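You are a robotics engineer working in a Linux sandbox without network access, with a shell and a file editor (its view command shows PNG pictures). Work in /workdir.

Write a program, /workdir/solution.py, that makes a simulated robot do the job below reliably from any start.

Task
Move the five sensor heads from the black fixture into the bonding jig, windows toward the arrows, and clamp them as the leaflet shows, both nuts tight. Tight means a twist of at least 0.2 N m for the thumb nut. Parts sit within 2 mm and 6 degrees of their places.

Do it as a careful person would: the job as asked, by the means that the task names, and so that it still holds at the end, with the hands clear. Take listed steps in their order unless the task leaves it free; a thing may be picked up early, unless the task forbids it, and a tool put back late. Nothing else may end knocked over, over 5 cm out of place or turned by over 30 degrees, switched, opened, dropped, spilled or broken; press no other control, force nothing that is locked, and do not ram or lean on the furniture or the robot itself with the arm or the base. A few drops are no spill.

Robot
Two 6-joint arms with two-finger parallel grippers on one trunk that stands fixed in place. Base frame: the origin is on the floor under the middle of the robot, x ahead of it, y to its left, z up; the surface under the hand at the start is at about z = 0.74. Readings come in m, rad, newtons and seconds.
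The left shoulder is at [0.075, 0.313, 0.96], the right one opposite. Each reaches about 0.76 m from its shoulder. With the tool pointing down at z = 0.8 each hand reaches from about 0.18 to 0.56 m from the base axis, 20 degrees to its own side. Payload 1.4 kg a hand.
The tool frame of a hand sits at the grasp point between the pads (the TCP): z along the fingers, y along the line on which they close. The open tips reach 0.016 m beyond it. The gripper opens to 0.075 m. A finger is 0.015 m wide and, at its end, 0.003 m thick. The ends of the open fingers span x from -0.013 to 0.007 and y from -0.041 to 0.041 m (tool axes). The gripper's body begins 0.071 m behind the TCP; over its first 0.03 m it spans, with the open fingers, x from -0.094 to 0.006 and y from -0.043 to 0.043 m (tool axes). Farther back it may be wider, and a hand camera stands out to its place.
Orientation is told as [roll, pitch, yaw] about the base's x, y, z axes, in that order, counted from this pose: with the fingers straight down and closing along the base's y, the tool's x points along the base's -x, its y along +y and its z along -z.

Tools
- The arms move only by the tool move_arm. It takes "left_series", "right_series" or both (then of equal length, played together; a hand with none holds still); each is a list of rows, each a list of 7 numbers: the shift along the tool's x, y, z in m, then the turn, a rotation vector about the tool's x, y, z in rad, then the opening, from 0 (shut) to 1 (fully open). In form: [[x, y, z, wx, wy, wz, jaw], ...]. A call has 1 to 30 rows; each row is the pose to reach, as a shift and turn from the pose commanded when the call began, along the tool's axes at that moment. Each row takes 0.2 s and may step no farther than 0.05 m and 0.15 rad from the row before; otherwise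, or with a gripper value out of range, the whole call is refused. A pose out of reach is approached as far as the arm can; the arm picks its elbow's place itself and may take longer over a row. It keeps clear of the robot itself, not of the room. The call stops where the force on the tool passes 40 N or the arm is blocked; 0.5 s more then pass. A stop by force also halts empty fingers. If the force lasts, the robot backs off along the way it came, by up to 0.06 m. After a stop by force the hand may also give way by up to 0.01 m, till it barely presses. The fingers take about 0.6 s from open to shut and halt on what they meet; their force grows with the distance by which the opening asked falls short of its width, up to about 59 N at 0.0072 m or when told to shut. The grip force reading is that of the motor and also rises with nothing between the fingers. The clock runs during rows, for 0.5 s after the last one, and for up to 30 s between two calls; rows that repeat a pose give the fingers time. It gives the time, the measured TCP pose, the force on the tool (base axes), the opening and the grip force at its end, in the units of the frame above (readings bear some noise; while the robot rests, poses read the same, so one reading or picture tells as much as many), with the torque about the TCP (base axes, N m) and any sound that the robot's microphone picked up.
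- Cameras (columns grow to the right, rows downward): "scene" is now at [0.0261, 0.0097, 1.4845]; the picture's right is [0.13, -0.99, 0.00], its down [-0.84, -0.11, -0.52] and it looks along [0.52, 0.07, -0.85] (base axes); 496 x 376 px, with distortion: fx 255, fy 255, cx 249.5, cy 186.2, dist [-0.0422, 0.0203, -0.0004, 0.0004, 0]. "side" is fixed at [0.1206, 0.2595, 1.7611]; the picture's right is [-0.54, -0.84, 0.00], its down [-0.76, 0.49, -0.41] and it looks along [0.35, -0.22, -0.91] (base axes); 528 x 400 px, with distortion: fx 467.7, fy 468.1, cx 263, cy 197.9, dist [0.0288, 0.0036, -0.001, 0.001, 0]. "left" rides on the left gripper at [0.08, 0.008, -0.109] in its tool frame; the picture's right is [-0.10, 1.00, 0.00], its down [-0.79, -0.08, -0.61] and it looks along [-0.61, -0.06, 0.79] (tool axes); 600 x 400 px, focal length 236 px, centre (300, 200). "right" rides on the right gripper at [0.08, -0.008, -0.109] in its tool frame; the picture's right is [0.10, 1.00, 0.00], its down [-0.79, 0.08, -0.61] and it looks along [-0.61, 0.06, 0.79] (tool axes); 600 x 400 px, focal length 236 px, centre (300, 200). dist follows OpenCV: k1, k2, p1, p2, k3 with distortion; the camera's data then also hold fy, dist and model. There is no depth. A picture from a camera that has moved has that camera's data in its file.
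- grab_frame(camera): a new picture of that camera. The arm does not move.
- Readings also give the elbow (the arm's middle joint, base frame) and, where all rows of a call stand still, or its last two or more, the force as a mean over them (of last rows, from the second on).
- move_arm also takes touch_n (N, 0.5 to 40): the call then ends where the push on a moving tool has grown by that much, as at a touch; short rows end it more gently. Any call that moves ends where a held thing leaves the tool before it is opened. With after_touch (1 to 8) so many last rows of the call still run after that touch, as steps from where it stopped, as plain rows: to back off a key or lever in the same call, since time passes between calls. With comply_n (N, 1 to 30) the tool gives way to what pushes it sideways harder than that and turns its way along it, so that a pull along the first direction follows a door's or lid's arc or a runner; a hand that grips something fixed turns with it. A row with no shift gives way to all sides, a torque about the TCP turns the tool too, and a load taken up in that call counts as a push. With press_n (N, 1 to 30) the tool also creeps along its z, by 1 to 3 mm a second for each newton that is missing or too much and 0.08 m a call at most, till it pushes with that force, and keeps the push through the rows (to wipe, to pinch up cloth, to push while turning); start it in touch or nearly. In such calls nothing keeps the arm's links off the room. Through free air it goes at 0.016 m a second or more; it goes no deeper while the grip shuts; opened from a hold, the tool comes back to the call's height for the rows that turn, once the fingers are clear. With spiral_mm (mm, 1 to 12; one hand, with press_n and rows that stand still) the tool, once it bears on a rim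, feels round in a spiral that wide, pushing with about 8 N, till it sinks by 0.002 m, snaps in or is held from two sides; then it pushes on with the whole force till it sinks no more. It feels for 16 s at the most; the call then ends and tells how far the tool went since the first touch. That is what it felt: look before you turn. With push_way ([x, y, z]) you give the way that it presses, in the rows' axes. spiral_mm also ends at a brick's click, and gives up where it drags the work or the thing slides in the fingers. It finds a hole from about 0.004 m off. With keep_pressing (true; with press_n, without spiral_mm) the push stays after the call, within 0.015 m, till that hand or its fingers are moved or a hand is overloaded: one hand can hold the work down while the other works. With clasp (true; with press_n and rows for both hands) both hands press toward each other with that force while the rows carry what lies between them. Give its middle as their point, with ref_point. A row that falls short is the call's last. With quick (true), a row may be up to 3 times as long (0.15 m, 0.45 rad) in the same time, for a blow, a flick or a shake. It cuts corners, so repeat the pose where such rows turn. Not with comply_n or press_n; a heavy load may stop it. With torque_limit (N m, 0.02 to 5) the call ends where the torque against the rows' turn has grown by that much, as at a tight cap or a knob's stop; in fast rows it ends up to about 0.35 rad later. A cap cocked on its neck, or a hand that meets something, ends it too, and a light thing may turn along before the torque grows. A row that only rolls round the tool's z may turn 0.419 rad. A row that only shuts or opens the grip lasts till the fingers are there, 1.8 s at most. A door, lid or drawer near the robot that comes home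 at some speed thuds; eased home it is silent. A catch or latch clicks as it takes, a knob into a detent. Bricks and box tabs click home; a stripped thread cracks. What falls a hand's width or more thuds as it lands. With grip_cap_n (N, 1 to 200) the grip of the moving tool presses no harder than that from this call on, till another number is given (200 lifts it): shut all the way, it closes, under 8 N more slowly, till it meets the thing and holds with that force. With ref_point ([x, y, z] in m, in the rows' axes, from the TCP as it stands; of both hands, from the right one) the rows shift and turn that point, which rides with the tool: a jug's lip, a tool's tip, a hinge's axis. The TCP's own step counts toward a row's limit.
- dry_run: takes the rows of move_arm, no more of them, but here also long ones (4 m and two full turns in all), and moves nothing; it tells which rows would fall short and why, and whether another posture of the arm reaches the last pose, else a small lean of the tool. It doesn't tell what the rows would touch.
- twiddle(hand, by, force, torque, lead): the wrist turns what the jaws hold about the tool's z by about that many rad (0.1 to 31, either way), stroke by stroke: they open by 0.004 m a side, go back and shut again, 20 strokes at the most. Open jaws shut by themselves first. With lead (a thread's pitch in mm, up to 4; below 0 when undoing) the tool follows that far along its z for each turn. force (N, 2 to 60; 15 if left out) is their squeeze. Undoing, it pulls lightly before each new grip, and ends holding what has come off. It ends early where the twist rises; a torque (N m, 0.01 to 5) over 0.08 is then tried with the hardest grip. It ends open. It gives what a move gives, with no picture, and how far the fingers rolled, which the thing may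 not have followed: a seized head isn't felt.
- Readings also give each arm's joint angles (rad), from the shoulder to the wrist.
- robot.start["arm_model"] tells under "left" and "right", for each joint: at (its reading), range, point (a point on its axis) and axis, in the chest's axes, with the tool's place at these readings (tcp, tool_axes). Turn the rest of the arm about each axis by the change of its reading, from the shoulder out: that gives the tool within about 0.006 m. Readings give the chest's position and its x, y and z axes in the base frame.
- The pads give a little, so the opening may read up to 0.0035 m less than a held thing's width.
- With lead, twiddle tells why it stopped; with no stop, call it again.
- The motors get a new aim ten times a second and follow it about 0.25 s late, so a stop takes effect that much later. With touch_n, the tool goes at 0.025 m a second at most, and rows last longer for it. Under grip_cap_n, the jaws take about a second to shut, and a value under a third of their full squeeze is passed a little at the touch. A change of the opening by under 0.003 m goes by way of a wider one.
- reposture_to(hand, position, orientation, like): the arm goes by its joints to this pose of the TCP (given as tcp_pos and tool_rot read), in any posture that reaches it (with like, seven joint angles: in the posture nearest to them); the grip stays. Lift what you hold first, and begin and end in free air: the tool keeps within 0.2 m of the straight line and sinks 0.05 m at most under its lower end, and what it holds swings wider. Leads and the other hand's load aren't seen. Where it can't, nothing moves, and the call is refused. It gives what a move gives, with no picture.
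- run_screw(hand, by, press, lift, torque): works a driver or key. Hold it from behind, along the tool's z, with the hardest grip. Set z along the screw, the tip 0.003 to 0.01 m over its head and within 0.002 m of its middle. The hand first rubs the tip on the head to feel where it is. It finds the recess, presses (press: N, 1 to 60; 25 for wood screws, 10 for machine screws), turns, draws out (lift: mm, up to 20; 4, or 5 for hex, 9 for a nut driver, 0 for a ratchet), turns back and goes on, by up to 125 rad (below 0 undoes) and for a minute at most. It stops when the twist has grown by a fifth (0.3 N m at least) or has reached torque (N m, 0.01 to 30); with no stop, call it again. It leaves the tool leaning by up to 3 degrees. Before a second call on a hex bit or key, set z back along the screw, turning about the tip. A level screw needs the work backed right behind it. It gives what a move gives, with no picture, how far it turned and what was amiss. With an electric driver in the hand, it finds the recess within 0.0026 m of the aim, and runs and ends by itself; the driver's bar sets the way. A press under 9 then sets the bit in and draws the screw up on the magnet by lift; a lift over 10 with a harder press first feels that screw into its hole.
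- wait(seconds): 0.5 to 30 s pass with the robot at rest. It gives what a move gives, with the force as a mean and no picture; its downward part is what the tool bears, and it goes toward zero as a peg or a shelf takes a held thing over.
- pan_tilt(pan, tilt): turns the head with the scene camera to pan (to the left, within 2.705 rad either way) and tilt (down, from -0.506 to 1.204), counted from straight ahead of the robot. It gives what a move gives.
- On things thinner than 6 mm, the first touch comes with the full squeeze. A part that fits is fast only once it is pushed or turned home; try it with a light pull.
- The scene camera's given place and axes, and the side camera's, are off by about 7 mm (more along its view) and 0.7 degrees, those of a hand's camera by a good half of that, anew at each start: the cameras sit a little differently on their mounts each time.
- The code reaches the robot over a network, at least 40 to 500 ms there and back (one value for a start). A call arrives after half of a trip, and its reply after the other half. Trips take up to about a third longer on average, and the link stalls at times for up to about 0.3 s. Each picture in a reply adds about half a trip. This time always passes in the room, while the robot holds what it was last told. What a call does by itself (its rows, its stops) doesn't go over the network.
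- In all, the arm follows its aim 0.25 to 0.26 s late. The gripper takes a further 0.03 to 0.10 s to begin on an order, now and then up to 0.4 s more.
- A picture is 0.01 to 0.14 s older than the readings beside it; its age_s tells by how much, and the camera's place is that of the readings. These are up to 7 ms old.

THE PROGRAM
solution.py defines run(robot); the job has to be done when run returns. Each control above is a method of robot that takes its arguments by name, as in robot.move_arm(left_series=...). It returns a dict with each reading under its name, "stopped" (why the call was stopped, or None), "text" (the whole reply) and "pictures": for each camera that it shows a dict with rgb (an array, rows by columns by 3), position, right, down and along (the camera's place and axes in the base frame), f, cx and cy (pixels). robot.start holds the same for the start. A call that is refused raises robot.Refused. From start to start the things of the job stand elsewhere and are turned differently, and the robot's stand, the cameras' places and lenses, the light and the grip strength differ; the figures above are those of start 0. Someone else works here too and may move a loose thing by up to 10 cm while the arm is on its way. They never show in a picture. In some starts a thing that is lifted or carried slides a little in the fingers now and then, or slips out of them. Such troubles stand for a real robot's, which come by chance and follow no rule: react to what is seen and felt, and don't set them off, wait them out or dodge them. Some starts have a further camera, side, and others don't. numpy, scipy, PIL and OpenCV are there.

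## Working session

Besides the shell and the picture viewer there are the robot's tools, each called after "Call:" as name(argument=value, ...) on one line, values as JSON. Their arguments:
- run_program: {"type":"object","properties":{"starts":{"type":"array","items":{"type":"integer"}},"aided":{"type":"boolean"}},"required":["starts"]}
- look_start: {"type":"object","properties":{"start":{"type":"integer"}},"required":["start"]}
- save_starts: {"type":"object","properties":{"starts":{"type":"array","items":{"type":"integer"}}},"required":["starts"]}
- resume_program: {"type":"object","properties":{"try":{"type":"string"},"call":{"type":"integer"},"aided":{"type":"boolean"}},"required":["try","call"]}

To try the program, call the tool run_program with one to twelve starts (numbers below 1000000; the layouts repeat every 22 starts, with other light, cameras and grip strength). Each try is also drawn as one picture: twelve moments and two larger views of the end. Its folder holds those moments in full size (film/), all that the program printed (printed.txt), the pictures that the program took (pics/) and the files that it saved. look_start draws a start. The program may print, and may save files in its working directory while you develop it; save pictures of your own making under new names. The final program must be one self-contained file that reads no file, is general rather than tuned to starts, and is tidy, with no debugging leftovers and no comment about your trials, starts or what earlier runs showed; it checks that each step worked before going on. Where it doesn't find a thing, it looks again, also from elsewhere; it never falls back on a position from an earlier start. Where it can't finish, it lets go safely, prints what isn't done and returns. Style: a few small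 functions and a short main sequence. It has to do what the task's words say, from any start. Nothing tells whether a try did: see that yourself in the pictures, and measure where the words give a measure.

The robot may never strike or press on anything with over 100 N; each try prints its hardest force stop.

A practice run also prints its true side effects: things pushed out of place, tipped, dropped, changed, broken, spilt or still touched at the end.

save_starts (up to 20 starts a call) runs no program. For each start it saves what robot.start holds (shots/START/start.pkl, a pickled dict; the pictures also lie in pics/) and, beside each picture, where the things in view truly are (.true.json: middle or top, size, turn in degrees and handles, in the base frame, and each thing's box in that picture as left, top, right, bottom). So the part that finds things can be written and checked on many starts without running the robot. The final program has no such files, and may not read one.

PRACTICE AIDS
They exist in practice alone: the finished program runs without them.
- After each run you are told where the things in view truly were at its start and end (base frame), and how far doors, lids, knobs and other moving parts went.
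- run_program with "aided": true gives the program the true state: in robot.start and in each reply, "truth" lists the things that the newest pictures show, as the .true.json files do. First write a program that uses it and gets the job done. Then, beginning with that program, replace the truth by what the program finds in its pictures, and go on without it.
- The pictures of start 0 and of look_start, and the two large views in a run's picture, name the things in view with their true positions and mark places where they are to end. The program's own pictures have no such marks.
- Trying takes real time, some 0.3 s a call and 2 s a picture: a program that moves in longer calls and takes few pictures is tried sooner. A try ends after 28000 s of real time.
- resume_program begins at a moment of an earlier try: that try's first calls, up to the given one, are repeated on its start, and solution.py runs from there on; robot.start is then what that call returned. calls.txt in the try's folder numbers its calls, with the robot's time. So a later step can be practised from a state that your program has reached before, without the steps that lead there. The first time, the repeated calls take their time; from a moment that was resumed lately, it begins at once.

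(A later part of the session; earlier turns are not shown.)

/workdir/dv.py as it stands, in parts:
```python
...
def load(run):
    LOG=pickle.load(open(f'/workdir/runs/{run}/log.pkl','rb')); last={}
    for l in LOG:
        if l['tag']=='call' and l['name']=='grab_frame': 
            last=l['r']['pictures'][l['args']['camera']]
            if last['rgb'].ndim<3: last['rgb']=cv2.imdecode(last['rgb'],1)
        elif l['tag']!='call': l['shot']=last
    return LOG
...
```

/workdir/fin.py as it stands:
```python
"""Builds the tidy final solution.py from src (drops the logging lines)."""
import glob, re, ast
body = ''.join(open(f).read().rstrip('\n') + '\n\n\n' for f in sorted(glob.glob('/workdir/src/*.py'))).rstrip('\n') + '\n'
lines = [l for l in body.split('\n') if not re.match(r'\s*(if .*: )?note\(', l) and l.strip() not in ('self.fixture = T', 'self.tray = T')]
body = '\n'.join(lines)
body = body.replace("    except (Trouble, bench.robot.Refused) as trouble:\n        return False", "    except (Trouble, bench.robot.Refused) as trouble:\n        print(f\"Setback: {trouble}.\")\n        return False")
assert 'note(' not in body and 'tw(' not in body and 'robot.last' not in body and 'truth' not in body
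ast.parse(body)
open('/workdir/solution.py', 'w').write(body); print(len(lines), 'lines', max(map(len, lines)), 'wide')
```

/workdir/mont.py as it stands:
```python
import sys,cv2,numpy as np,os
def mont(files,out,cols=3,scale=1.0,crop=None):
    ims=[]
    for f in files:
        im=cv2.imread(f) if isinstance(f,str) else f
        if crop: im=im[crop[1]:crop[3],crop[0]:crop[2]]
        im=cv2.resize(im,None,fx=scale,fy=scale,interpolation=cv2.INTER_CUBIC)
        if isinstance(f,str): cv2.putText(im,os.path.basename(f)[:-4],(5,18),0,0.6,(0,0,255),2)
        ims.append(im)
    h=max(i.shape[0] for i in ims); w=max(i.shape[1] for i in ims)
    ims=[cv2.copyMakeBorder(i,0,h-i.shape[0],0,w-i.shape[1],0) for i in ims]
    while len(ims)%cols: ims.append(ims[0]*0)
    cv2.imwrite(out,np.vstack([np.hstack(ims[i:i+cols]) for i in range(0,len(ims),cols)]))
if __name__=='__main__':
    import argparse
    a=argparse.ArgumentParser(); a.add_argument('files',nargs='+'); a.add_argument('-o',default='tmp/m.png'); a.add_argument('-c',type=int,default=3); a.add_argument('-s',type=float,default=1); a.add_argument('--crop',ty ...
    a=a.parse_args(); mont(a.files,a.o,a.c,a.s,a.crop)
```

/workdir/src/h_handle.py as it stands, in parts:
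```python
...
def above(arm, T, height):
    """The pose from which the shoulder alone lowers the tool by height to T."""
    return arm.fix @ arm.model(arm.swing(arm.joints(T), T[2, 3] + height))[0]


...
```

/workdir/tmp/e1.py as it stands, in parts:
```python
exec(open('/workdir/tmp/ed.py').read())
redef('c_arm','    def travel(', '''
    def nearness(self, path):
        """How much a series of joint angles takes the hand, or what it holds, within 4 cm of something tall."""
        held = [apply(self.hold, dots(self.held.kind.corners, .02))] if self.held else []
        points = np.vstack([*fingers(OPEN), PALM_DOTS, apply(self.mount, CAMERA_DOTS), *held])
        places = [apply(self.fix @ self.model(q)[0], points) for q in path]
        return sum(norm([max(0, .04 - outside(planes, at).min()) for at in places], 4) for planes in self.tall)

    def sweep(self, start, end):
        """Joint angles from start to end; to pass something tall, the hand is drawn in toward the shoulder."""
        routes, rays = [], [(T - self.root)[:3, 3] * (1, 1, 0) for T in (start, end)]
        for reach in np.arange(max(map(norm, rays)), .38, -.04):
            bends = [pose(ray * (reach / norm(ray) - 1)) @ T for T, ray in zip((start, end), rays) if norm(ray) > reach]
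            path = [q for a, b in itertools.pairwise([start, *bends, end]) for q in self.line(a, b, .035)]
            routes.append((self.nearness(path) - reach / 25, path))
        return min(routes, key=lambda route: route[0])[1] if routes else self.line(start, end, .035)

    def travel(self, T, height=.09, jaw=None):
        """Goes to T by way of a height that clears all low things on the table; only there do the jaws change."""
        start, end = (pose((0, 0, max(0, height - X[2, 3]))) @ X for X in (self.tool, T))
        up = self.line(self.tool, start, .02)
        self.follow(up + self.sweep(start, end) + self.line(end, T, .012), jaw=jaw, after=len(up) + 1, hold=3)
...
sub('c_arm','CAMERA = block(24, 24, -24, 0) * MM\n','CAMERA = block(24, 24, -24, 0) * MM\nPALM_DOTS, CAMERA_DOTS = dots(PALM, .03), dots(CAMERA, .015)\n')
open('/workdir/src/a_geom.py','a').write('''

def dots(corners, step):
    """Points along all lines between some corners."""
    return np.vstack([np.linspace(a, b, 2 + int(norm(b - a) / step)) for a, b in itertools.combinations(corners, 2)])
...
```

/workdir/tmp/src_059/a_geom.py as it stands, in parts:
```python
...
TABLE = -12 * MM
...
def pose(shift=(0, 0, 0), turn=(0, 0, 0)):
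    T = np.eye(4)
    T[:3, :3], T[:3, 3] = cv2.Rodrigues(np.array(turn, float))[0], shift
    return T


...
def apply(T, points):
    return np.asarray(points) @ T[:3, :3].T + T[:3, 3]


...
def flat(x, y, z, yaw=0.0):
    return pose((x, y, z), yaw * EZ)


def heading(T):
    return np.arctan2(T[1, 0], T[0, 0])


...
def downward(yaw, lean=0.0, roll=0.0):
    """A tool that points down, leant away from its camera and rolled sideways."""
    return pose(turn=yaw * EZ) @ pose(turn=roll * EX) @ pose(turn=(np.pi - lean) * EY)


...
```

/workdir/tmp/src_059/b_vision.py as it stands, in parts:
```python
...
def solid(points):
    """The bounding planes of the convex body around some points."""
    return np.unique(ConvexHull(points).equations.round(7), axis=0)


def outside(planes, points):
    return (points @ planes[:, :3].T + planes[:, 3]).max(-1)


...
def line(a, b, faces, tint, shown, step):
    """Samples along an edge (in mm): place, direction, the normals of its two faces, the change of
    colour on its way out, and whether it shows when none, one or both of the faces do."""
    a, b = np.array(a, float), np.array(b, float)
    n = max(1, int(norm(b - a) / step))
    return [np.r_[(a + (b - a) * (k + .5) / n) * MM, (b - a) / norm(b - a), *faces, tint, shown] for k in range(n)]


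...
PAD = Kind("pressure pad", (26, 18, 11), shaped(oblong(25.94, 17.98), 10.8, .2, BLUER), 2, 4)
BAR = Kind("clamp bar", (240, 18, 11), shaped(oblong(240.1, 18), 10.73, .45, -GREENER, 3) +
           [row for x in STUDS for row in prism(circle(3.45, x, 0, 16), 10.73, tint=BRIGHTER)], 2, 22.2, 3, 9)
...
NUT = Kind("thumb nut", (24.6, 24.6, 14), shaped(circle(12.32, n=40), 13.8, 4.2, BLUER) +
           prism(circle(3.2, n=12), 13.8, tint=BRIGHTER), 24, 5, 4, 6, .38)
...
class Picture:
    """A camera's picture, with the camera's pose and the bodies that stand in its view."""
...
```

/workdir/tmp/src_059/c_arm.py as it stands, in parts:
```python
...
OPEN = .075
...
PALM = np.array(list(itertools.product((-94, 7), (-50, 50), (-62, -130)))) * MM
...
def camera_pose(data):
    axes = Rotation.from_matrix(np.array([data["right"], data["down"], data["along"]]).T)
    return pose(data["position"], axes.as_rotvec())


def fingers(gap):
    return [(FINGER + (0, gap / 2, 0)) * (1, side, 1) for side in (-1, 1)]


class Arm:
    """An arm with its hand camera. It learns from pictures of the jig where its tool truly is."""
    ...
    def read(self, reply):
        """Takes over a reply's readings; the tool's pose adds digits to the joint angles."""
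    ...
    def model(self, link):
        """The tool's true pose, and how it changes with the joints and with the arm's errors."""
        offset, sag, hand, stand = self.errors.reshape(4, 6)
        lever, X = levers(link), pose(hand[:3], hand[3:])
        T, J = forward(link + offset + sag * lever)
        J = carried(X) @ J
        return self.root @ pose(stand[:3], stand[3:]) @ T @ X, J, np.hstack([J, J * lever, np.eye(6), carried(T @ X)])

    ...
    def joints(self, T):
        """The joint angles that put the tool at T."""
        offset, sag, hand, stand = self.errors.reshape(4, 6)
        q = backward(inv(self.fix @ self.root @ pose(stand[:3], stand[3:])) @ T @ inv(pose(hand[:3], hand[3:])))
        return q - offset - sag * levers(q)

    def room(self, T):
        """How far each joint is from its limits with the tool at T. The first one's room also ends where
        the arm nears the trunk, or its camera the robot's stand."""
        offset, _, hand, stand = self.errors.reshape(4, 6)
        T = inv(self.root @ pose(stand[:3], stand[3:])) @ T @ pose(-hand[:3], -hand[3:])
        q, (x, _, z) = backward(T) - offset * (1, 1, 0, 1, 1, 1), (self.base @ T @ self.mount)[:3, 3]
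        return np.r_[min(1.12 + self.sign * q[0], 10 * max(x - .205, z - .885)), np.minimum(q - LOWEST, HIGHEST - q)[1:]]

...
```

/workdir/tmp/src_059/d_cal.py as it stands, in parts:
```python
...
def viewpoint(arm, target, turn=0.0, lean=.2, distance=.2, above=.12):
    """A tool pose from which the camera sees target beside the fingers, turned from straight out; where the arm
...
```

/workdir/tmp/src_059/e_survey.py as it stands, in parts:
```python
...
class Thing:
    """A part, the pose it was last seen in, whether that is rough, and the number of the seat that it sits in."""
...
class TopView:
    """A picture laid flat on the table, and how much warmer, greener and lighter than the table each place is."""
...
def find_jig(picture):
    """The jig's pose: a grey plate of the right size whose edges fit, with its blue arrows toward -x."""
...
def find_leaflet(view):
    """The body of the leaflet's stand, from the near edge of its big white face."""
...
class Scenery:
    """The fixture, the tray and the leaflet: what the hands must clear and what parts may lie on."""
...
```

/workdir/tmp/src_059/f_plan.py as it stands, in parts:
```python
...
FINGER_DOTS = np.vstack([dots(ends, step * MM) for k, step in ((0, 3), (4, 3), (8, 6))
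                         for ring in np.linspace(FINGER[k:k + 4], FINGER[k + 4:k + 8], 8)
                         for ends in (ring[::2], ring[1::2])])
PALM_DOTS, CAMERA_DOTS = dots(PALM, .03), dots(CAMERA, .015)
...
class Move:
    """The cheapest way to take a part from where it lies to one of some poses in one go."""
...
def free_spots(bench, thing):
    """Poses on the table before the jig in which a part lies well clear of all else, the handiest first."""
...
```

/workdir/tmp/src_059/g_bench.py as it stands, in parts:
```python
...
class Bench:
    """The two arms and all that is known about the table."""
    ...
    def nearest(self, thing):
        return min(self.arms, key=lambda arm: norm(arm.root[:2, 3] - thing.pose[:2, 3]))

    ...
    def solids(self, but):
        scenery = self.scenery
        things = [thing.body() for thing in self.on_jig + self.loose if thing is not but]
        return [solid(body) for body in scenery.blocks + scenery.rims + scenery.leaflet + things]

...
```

```bash
cd /workdir && python3 - <<'E'
s=open('tmp/e1.py').read()
a=s.index('        routes, rays = [], ['); b=s.index('    def travel(self, T, height=.09')
s=s[:a]+'''        def route(reach):
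            bends = [pose(ray * (reach / norm(ray) - 1)) @ T for T, ray in zip((start, end), rays) if norm(ray) > reach]
            return [q for a, b in zip([start, *bends], [*bends, end]) for q in self.line(a, b, .035)]

        rays = [(T - self.root)[:3, 3] * (1, 1, 0) for T in (start, end)]
        reaches = max(map(norm, rays)) - np.arange(0, .25, .04)
        best = min(reaches, key=lambda reach: self.nearness(route(reach)) - reach / 25)
        note('sweep', side=self.side, drawn=reaches[0] - best, direct=self.nearness(route(reaches[0])), near=self.nearness(route(best)), a=start, b=end)
        return route(best)

'''+s[b:]
s=s.replace("open('/workdir/src/a_geom.py','a').write('''\n\ndef dots","open('/workdir/src/a_geom.py','a').write('''\ndef dots")
open('tmp/e1.py','w').write(s)
E
python3 tmp/e1.py && diff -r tmp/src_059 src; cat > tmp/sw.py <<'E'
exec(open('/workdir/dv.py').read())
import sys,json
LAST={}
def note(tag,**k): LAST[tag]=k
class R: pass
def clear(arm,path,gap):
    held=[apply(arm.hold,dots(arm.held.kind.corners,.02))] if arm.held else []
    pts=np.vstack([*fingers(gap),PALM_DOTS,apply(arm.mount,CAMERA_DOTS),*held])
    return min(outside(arm.tall[0],apply(arm.model(q)[0],pts)).min() for q in path)
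for run in sys.argv[1:]:
    L=pickle.load(open(f'/workdir/runs/{run}/log.pkl','rb'))
    r=R(); r.start=L[0]['r']
    shot=next(l for l in L if l['tag']=='call' and l['name']=='grab_frame')['r']['pictures']['scene']; shot['rgb']=cv2.imdecode(shot['rgb'],1)
    B=flat(.5,0,.74-TABLE); jig=find_jig(Picture(shot,inv(B)@camera_pose(shot))); world=inv(B@jig)
    leaf=find_leaflet(TopView(Picture(shot,world@camera_pose(shot))))
    arms={s:Arm(r,s) for s in('left','right')}
    for arm in arms.values():
        arm.root=flat(*(world@flat(0,0,.74-TABLE))[:2,3],TABLE-.74,heading(world))@arm.base; arm.tall=[solid(b) for b in leaf]
    prev={}; n=0; out=[]; t0=time.time()
    for l in L:
        if l['tag']=='survey':
            seq=[(s,arms[s].root@inv(arms[s].base)@pose((.19,.55*arms[s].sign,.96))@downward(arms[s].sign*1.)) for s in arms]
        elif l['tag']=='look': seq=[(l['side'],l['tool'])]
        elif l['tag']=='plan': seq=[]
        else: continue
        for s,T in seq:
            if s in prev and norm((prev[s]-T)[:3,3])>.03:
                arm=arms[s]; a,b=(pose((0,0,max(0,.09-X[2,3])))@X for X in(prev[s],T)); n+=1
                p=arm.sweep(a,b); k=LAST['sweep']; d=clear(arm,arm.line(a,b,.035),.04)
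                if k['drawn']>0 or d<.02: out.append('%d:%s in%.0f direct%.0f now%.0f'%(l['n'],s[0],k['drawn']*1e3,d*1e3,clear(arm,p,.04)*1e3))
            prev[s]=T
    print(run,n,'%.2fs each'%((time.time()-t0)/n),out)
E
python3 tmp/sw.py $(ls runs | grep -E '^(060|056)_')
```

```text
diff -r tmp/src_059/a_geom.py src/a_geom.py
71a72,75
> 
> def dots(corners, step):
>     """Points along all lines between some corners."""
>     return np.vstack([np.linspace(a, b, 2 + int(norm(b - a) / step)) for a, b in itertools.combinations(corners, 2)])
diff -r tmp/src_059/c_arm.py src/c_arm.py
58a59
> PALM_DOTS, CAMERA_DOTS = dots(PALM, .03), dots(CAMERA, .015)
83c84
<         self.jaw, self.command, self.astray, self.mishaps = OPEN, None, True, 0
---
>         self.jaw, self.command, self.astray, self.mishaps, self.tall = OPEN, None, True, 0, []
197a199,217
>     def nearness(self, path):
>         """How much a series of joint angles takes the hand, or what it holds, within 4 cm of something tall."""
>         held = [apply(self.hold, dots(self.held.kind.corners, .02))] if self.held else []
>         points = np.vstack([*fingers(OPEN), PALM_DOTS, apply(self.mount, CAMERA_DOTS), *held])
>         places = [apply(self.fix @ self.model(q)[0], points) for q in path]
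>         return sum(norm([max(0, .04 - outside(planes, at).min()) for at in places], 4) for planes in self.tall)
> 
>     def sweep(self, start, end):
>         """Joint angles from start to end; to pass something tall, the hand is drawn in toward the shoulder."""
>         def route(reach):
>             bends = [pose(ray * (reach / norm(ray) - 1)) @ T for T, ray in zip((start, end), rays) if norm(ray) > reach]
>             return [q for a, b in zip([start, *bends], [*bends, end]) for q in self.line(a, b, .035)]
> 
>         rays = [(T - self.root)[:3, 3] * (1, 1, 0) for T in (start, end)]
>         reaches = max(map(norm, rays)) - np.arange(0, .25, .04)
>         best = min(reaches, key=lambda reach: self.nearness(route(reach)) - reach / 25)
>         note('sweep', side=self.side, drawn=reaches[0] - best, direct=self.nearness(route(reaches[0])), near=self.nearness(route(best)), a=start, b=end)
>         return route(best)
> 
199,202c219,222
<         """Goes to T by way of a height that clears all on the table; only there do the jaws change."""
<         stops = [self.tool, *(pose((0, 0, max(0, height - X[2, 3]))) @ X for X in (self.tool, T)), T]
<         up, over, down = (self.line(a, b, step) for a, b, step in zip(stops, stops[1:], (.02, .035, .012)))
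<         self.follow(up + over + down, jaw=jaw, after=len(up) + 1, hold=3)
---
>         """Goes to T by way of a height that clears all low things on the table; only there do the jaws change."""
>         start, end = (pose((0, 0, max(0, height - X[2, 3]))) @ X for X in (self.tool, T))
>         up = self.line(self.tool, start, .02)
>         self.follow(up + self.sweep(start, end) + self.line(end, T, .012), jaw=jaw, after=len(up) + 1, hold=3)
diff -r tmp/src_059/f_plan.py src/f_plan.py
4,10d3
< 
< 
< def dots(corners, step):
<     """Points along all lines between some corners."""
<     return np.vstack([np.linspace(a, b, 2 + int(norm(b - a) / step)) for a, b in itertools.combinations(corners, 2)])
< 
< 
14d6
< PALM_DOTS, CAMERA_DOTS = dots(PALM, .03), dots(CAMERA, .015)
diff -r tmp/src_059/g_bench.py src/g_bench.py
23a24
>             arm.tall = [solid(body) for body in self.scenery.leaflet]
056_start132 95 0.21s each []
056_start133 179 0.20s each []
056_start134 98 0.22s each []
056_start135 104 0.25s each ['43:l in40 direct47 now50', '68:r in40 direct21 now21', '83:l in40 direct51 now72']
056_start136 91 0.21s each []
056_start137 95 0.23s each []
056_start138 115 0.26s each []
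056_start139 93 0.23s each []
056_start140 118 0.20s each []
056_start141 90 0.22s each []
056_start142 89 0.24s each ['56:r in40 direct27 now39', '415:r in0 direct17 now17', '427:r in80 direct13 now37']
060_start147 146 0.25s each []
060_start152 96 0.25s each []
060_start158 92 0.23s each []
060_start162 113 0.21s each []
060_start166 96 0.21s each []
060_start169 102 0.21s each []
060_start171 94 0.20s each []
060_start177 119 0.20s each []
060_start180 95 0.22s each []
060_start184 115 0.22s each []
060_start189 100 0.20s each []
060_start191 99 0.21s each []
```

```bash
cd /workdir && cat > tmp/sw2.py <<'E'
exec(open('/workdir/dv.py').read())
import sys,json
from multiprocessing import Pool
LAST={}
def note(tag,**k): LAST[tag]=k
class R: pass
def shot(f):
    d=json.load(open(f[:-4]+'.json')); d['rgb']=cv2.imread(f)[...,::-1].copy(); return d
def clear(arm,path,gap):
    held=[apply(arm.hold,dots(arm.held.kind.corners,.01))] if arm.held else []
    f=FINGER_DOTS[::5]+(0,gap/2,0)
    pts=np.vstack([f,f*(1,-1,1),dots(PALM,.012),apply(arm.mount,CAMERA_DOTS),*held])
    path=[q for a,b in zip(path,path[1:]) for q in np.linspace(a,b,4)]
    return min(outside(arm.tall[0],apply(arm.model(q)[0],pts)).min() for q in path)
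r=R(); r.start=pickle.load(open('/workdir/runs/060_start191/log.pkl','rb'))[0]['r']
def make(run):
    fs=sorted(glob.glob(f'/workdir/runs/{run}/pics/*_scene.png'),key=lambda f:int(os.path.basename(f).split('_')[0]))
    s=shot(fs[1]); B=flat(.5,0,.74-TABLE); jig=find_jig(Picture(s,inv(B)@camera_pose(s))); world=inv(B@jig)
    b=Bench.__new__(Bench); b.on_jig,b.loose,b.missed=[],[],[]; b.arms=Arm(r,'left'),Arm(r,'right')
    b.camera=world@camera_pose(s); b.scenery=Scenery(TopView(Picture(s,b.camera)))
    for arm in b.arms:
        arm.root=flat(*(world@flat(0,0,.74-TABLE))[:2,3],TABLE-.74,heading(world))@arm.base; arm.tall=[solid(x) for x in b.scenery.leaflet]
    return b
def leg(arm,A,B,gap,h=.09):
    a,b=(pose((0,0,max(0,h-X[2,3])))@X for X in(A,B))
    up=[arm.joints(A)]+arm.line(A,a,.02); down=arm.line(b,B,.012)
    p=arm.sweep(a,b); room=min(arm.room(arm.model(q)[0]).min() for q in p)
    return '%4.0f/%4.0f(%3.0f%s)'%(clear(arm,up+arm.line(a,b,.035)+down,gap)*1e3,clear(arm,up+p+down,gap)*1e3,LAST['sweep']['drawn']*1e3,'!' if room<0 else ''),clear(arm,up+p+down,gap),clear(arm,up+arm.line(a,b,.035)+down,gap)
def case(args):
    run,kn,x,y,yaw=args; b=BEN[run]; kind={'n':NUT,'p':PAD,'b':BAR}[kn]
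    t=Thing(kind,flat(x,y,TABLE,yaw)); b.loose=[t]
    if outside(b.arms[0].tall[0],apply(t.pose,kind.corners)).min()<.01: return
    m=Move(b.arms,kind,t.pose,list(itertools.islice(free_spots(b,t),8)),b.solids(t))
    if not m.arm: return
    near=b.nearest(t); near.held=None; m.arm.held=None
    park=lambda arm: arm.root@inv(arm.base)@pose((.19,.55*arm.sign,.96))@downward(arm.sign*1.)
    V=viewpoint(near,t.pose[:3,3],0,*((.35,.15) if kind is NUT else (.1,.19)),.2)
    G=above(m.arm,m.source@m.grip.take,.015)
    o=[leg(near,park(near),V,OPEN),leg(m.arm,V if near is m.arm else park(m.arm),G,m.grip.width+.012)]
    m.arm.held,m.arm.hold=t,inv(m.grip.keep)
    o.append(leg(m.arm,G,above(m.arm,m.target@m.grip.keep,.013),m.grip.width,m.grip.carry)); m.arm.held=None
    return args,m.arm.side,o
BEN={k:make(k) for k in('061_start197','061_start202','061_start195')}
rng=np.random.default_rng(0)
cs=[('061_start197','n',.221,-.239,0)]
for run in BEN:
    cs+=[(run,'np'[i%2],rng.uniform(.09,.25),rng.uniform(-.42,.42),rng.uniform(0,3.14)) for i in range(70)]
    cs+=[(run,'b',rng.uniform(.08,.15),rng.uniform(-.25,.25),rng.uniform(1.2,1.95)) for i in range(14)]
with Pool(os.cpu_count()) as P: res=[x for x in P.map(case,cs,1) if x]
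for a,s,o in res:
    if min(min(k[1],k[2]) for k in o)<.012: print(a[0][-3:],a[1],np.round(a[2:],2),s,*[k[0] for k in o])
print(len(res),'old<5mm',sum(min(k[2] for k in o)<.005 for _,_,o in res),'new<5mm',sum(min(k[1] for k in o)<.005 for _,_,o in res))
E
nproc; time OMP_NUM_THREADS=1 OPENBLAS_NUM_THREADS=1 python3 tmp/sw2.py
```

```text
2
197 n [ 0.22 -0.24  0.  ] right   15/  15(  0)    9/   9( 80)  -15/   9( 80)
197 p [0.24 0.27 0.01] left   33/  33(  0)   -0/  -0(  0)  -27/  -0(120)
197 n [ 0.23 -0.39  2.29] right  136/ 136(  0)  148/ 148(  0)   11/  48( 80)
197 p [ 0.23 -0.23  1.96] right   23/  23(  0)    9/   9(  0)  -15/  11(120)
197 p [ 0.22 -0.23  0.16] right   38/  38(  0)    4/   4(  0)  -13/   4(120)
197 p [ 0.24 -0.32  2.29] right   75/  75(  0)   66/  66(  0)   11/  47( 80)
197 n [0.24 0.39 0.05] left   73/  73(  0)   67/  67(  0)  -16/  62(120)
197 p [0.23 0.4  3.01] left   83/  83(  0)   92/  92(  0)    1/  48( 80)
197 n [0.22 0.36 0.84] left   48/  48(  0)   58/  58(  0)   -5/  48( 80)
197 n [ 0.23 -0.23  0.39] right    6/   6(  0)    2/   7( 80)  -23/   7(120)
197 p [0.16 0.27 1.97] left   63/  63(  0)    7/   7(  0)    8/   8( 80)
197 p [0.19 0.29 0.46] left   54/  54(  0)    8/   8(  0)    8/   8(160)
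197 n [ 0.24 -0.31  2.72] right   63/  63(  0)   73/  73(  0)   -5/  57(120)
197 p [0.24 0.36 2.35] left   48/  48(  0)   25/  25(  0)  -10/  25(120)
197 b [0.13 0.21 1.3 ] left   64/  64(  0)   22/  22( 40)    9/  16( 80)
197 b [ 0.13 -0.09  1.73] left   69/  69(  0)   25/  25( 40)    1/   1(  0)
202 n [0.25 0.24 1.52] left   21/  21(  0)   24/  24(  0)  -17/  24(120)
202 n [0.2  0.24 2.51] left   33/  33(  0)   16/  16(  0)    2/  16(120)
202 p [0.2  0.27 3.08] left   55/  55(  0)   56/  56(  0)    2/  41( 80)
202 p [0.11 0.08 2.19] left   26/  26(  0)    9/   9( 40)   10/  10(  0)
202 p [ 0.21 -0.35  1.11] right   67/  67(  0)   16/  16(  0)    9/  16(160)
202 n [0.23 0.27 1.23] left   53/  53(  0)   64/  64(  0)   -2/  52(120)
202 n [0.22 0.22 2.17] left    6/   6(  0)   19/  19(  0)  -14/  19( 80)
202 p [0.24 0.27 0.56] left   53/  53(  0)   37/  37(  0)   -9/  37(120)
202 n [ 0.21 -0.35  1.34] right   45/  45(  0)   11/  11(  0)    2/  11( 80)
202 n [0.25 0.28 2.44] left   62/  62(  0)   71/  71(  0)   -8/  40(120)
202 p [0.12 0.06 1.68] left   41/  41(  0)    8/   8(  0)    8/   8(  0)
202 n [0.2  0.22 0.34] left   11/  11(  0)   24/  24(  0)   -5/  23( 80)
202 n [0.13 0.16 2.18] left   22/  22(  0)    7/   7( 40)    7/   7(120)
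202 p [0.23 0.33 0.15] left  105/ 105(  0)  109/ 109(  0)    1/  36( 80)
202 b [0.12 0.16 1.36] left   26/  26(  0)    6/   6( 40)   10/  10(160)
202 b [0.09 0.03 1.34] left   55/  55(  0)   41/  41(  0)   11/  11(  0)
202 b [0.12 0.06 1.66] left   41/  41(  0)    8/   8( 40)   12/  12(  0)
202 b [0.11 0.17 1.26] left   31/  31(  0)   15/  15( 40)   11/  19(160)
195 p [0.19 0.14 2.07] left   74/  74(  0)   20/  20(  0)    9/   9(  0)
195 n [ 0.25 -0.36  2.45] right    5/   5(  0)    0/   0( 80)  -26/   0( 80)
195 n [ 0.24 -0.39  0.21] right   18/  18(  0)   28/  28(  0)  -21/  29(160)
155 old<5mm 23 new<5mm 4
real	1m46.868s
user	3m29.543s
sys	0m0.184s
```

```bash
cd /workdir && python3 fin.py && python3 tmp/lint.py && cp solution.py tmp/solution_063.py && cp -r src tmp/src_063 && diff tmp/solution_059.py solution.py; python3 -c "import solution"; rm -rf __pycache__
```

```text
1642 lines 125 wide
unused def run
undefined set()
long []
longest [(34, 'come_beside'), (27, 'insert'), (25, 'search'), (22, 'turn_down'), (22, 'locate'), (20, 'let_go'), (20, 'examine'), (19, '__init__')]
[660, 34982]
72a73,77
> def dots(corners, step):
>     """Points along all lines between some corners."""
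>     return np.vstack([np.linspace(a, b, 2 + int(norm(b - a) / step)) for a, b in itertools.combinations(corners, 2)])
> 
> 
423a429
> PALM_DOTS, CAMERA_DOTS = dots(PALM, .03), dots(CAMERA, .015)
448c454
<         self.jaw, self.command, self.astray, self.mishaps = OPEN, None, True, 0
---
>         self.jaw, self.command, self.astray, self.mishaps, self.tall = OPEN, None, True, 0, []
562a569,586
>     def nearness(self, path):
>         """How much a series of joint angles takes the hand, or what it holds, within 4 cm of something tall."""
>         held = [apply(self.hold, dots(self.held.kind.corners, .02))] if self.held else []
>         points = np.vstack([*fingers(OPEN), PALM_DOTS, apply(self.mount, CAMERA_DOTS), *held])
>         places = [apply(self.fix @ self.model(q)[0], points) for q in path]
>         return sum(norm([max(0, .04 - outside(planes, at).min()) for at in places], 4) for planes in self.tall)
> 
>     def sweep(self, start, end):
>         """Joint angles from start to end; to pass something tall, the hand is drawn in toward the shoulder."""
>         def route(reach):
>             bends = [pose(ray * (reach / norm(ray) - 1)) @ T for T, ray in zip((start, end), rays) if norm(ray) > reach]
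>             return [q for a, b in zip([start, *bends], [*bends, end]) for q in self.line(a, b, .035)]
> 
>         rays = [(T - self.root)[:3, 3] * (1, 1, 0) for T in (start, end)]
>         reaches = max(map(norm, rays)) - np.arange(0, .25, .04)
>         best = min(reaches, key=lambda reach: self.nearness(route(reach)) - reach / 25)
>         return route(best)
> 
564,567c588,591
<         """Goes to T by way of a height that clears all on the table; only there do the jaws change."""
<         stops = [self.tool, *(pose((0, 0, max(0, height - X[2, 3]))) @ X for X in (self.tool, T)), T]
<         up, over, down = (self.line(a, b, step) for a, b, step in zip(stops, stops[1:], (.02, .035, .012)))
<         self.follow(up + over + down, jaw=jaw, after=len(up) + 1, hold=3)
---
>         """Goes to T by way of a height that clears all low things on the table; only there do the jaws change."""
>         start, end = (pose((0, 0, max(0, height - X[2, 3]))) @ X for X in (self.tool, T))
>         up = self.line(self.tool, start, .02)
>         self.follow(up + self.sweep(start, end) + self.line(end, T, .012), jaw=jaw, after=len(up) + 1, hold=3)
839,845d862
< 
< 
< def dots(corners, step):
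<     """Points along all lines between some corners."""
<     return np.vstack([np.linspace(a, b, 2 + int(norm(b - a) / step)) for a, b in itertools.combinations(corners, 2)])
< 
< 
849d865
< PALM_DOTS, CAMERA_DOTS = dots(PALM, .03), dots(CAMERA, .015)
1002a1019
>             arm.tall = [solid(body) for body in self.scenery.leaflet]
```

```bash
cd /workdir && python3 - <<'E'
exec(open('/workdir/tmp/ed.py').read())
p='/workdir/src/c_arm.py'; s=open(p).read()
a=s.index("        best = min(reaches"); b=s.index("    def travel(self")
s=s[:a]+"        return route(min(reaches, key=lambda reach: self.nearness(route(reach)) - reach / 25))\n\n"+s[b:]
open(p,'w').write(s)
E
python3 fin.py && python3 tmp/lint.py && cp solution.py tmp/solution_063.py && rm -rf tmp/src_063 && cp -r src tmp/src_063 && sed -n 565,592p solution.py && python3 -B -c "import solution"
```

```text
1641 lines 125 wide
unused def run
undefined set()
long []
longest [(34, 'come_beside'), (27, 'insert'), (25, 'search'), (22, 'turn_down'), (22, 'locate'), (20, 'let_go'), (20, 'examine'), (19, '__init__')]
[660, 34962]

    def slide(self, T, step):
        self.follow(self.line(self.tool, T, step))

    def nearness(self, path):
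        """How much a series of joint angles takes the hand, or what it holds, within 4 cm of something tall."""
        held = [apply(self.hold, dots(self.held.kind.corners, .02))] if self.held else []
        points = np.vstack([*fingers(OPEN), PALM_DOTS, apply(self.mount, CAMERA_DOTS), *held])
        places = [apply(self.fix @ self.model(q)[0], points) for q in path]
        return sum(norm([max(0, .04 - outside(planes, at).min()) for at in places], 4) for planes in self.tall)

    def sweep(self, start, end):
        """Joint angles from start to end; to pass something tall, the hand is drawn in toward the shoulder."""
        def route(reach):
            bends = [pose(ray * (reach / norm(ray) - 1)) @ T for T, ray in zip((start, end), rays) if norm(ray) > reach]
            return [q for a, b in zip([start, *bends], [*bends, end]) for q in self.line(a, b, .035)]

        rays = [(T - self.root)[:3, 3] * (1, 1, 0) for T in (start, end)]
        reaches = max(map(norm, rays)) - np.arange(0, .25, .04)
        return route(min(reaches, key=lambda reach: self.nearness(route(reach)) - reach / 25))

    def travel(self, T, height=.09, jaw=None):
        """Goes to T by way of a height that clears all low things on the table; only there do the jaws change."""
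        start, end = (pose((0, 0, max(0, height - X[2, 3]))) @ X for X in (self.tool, T))
        up = self.line(self.tool, start, .02)
        self.follow(up + self.sweep(start, end) + self.line(end, T, .012), jaw=jaw, after=len(up) + 1, hold=3)

    def repost(self, T):
```

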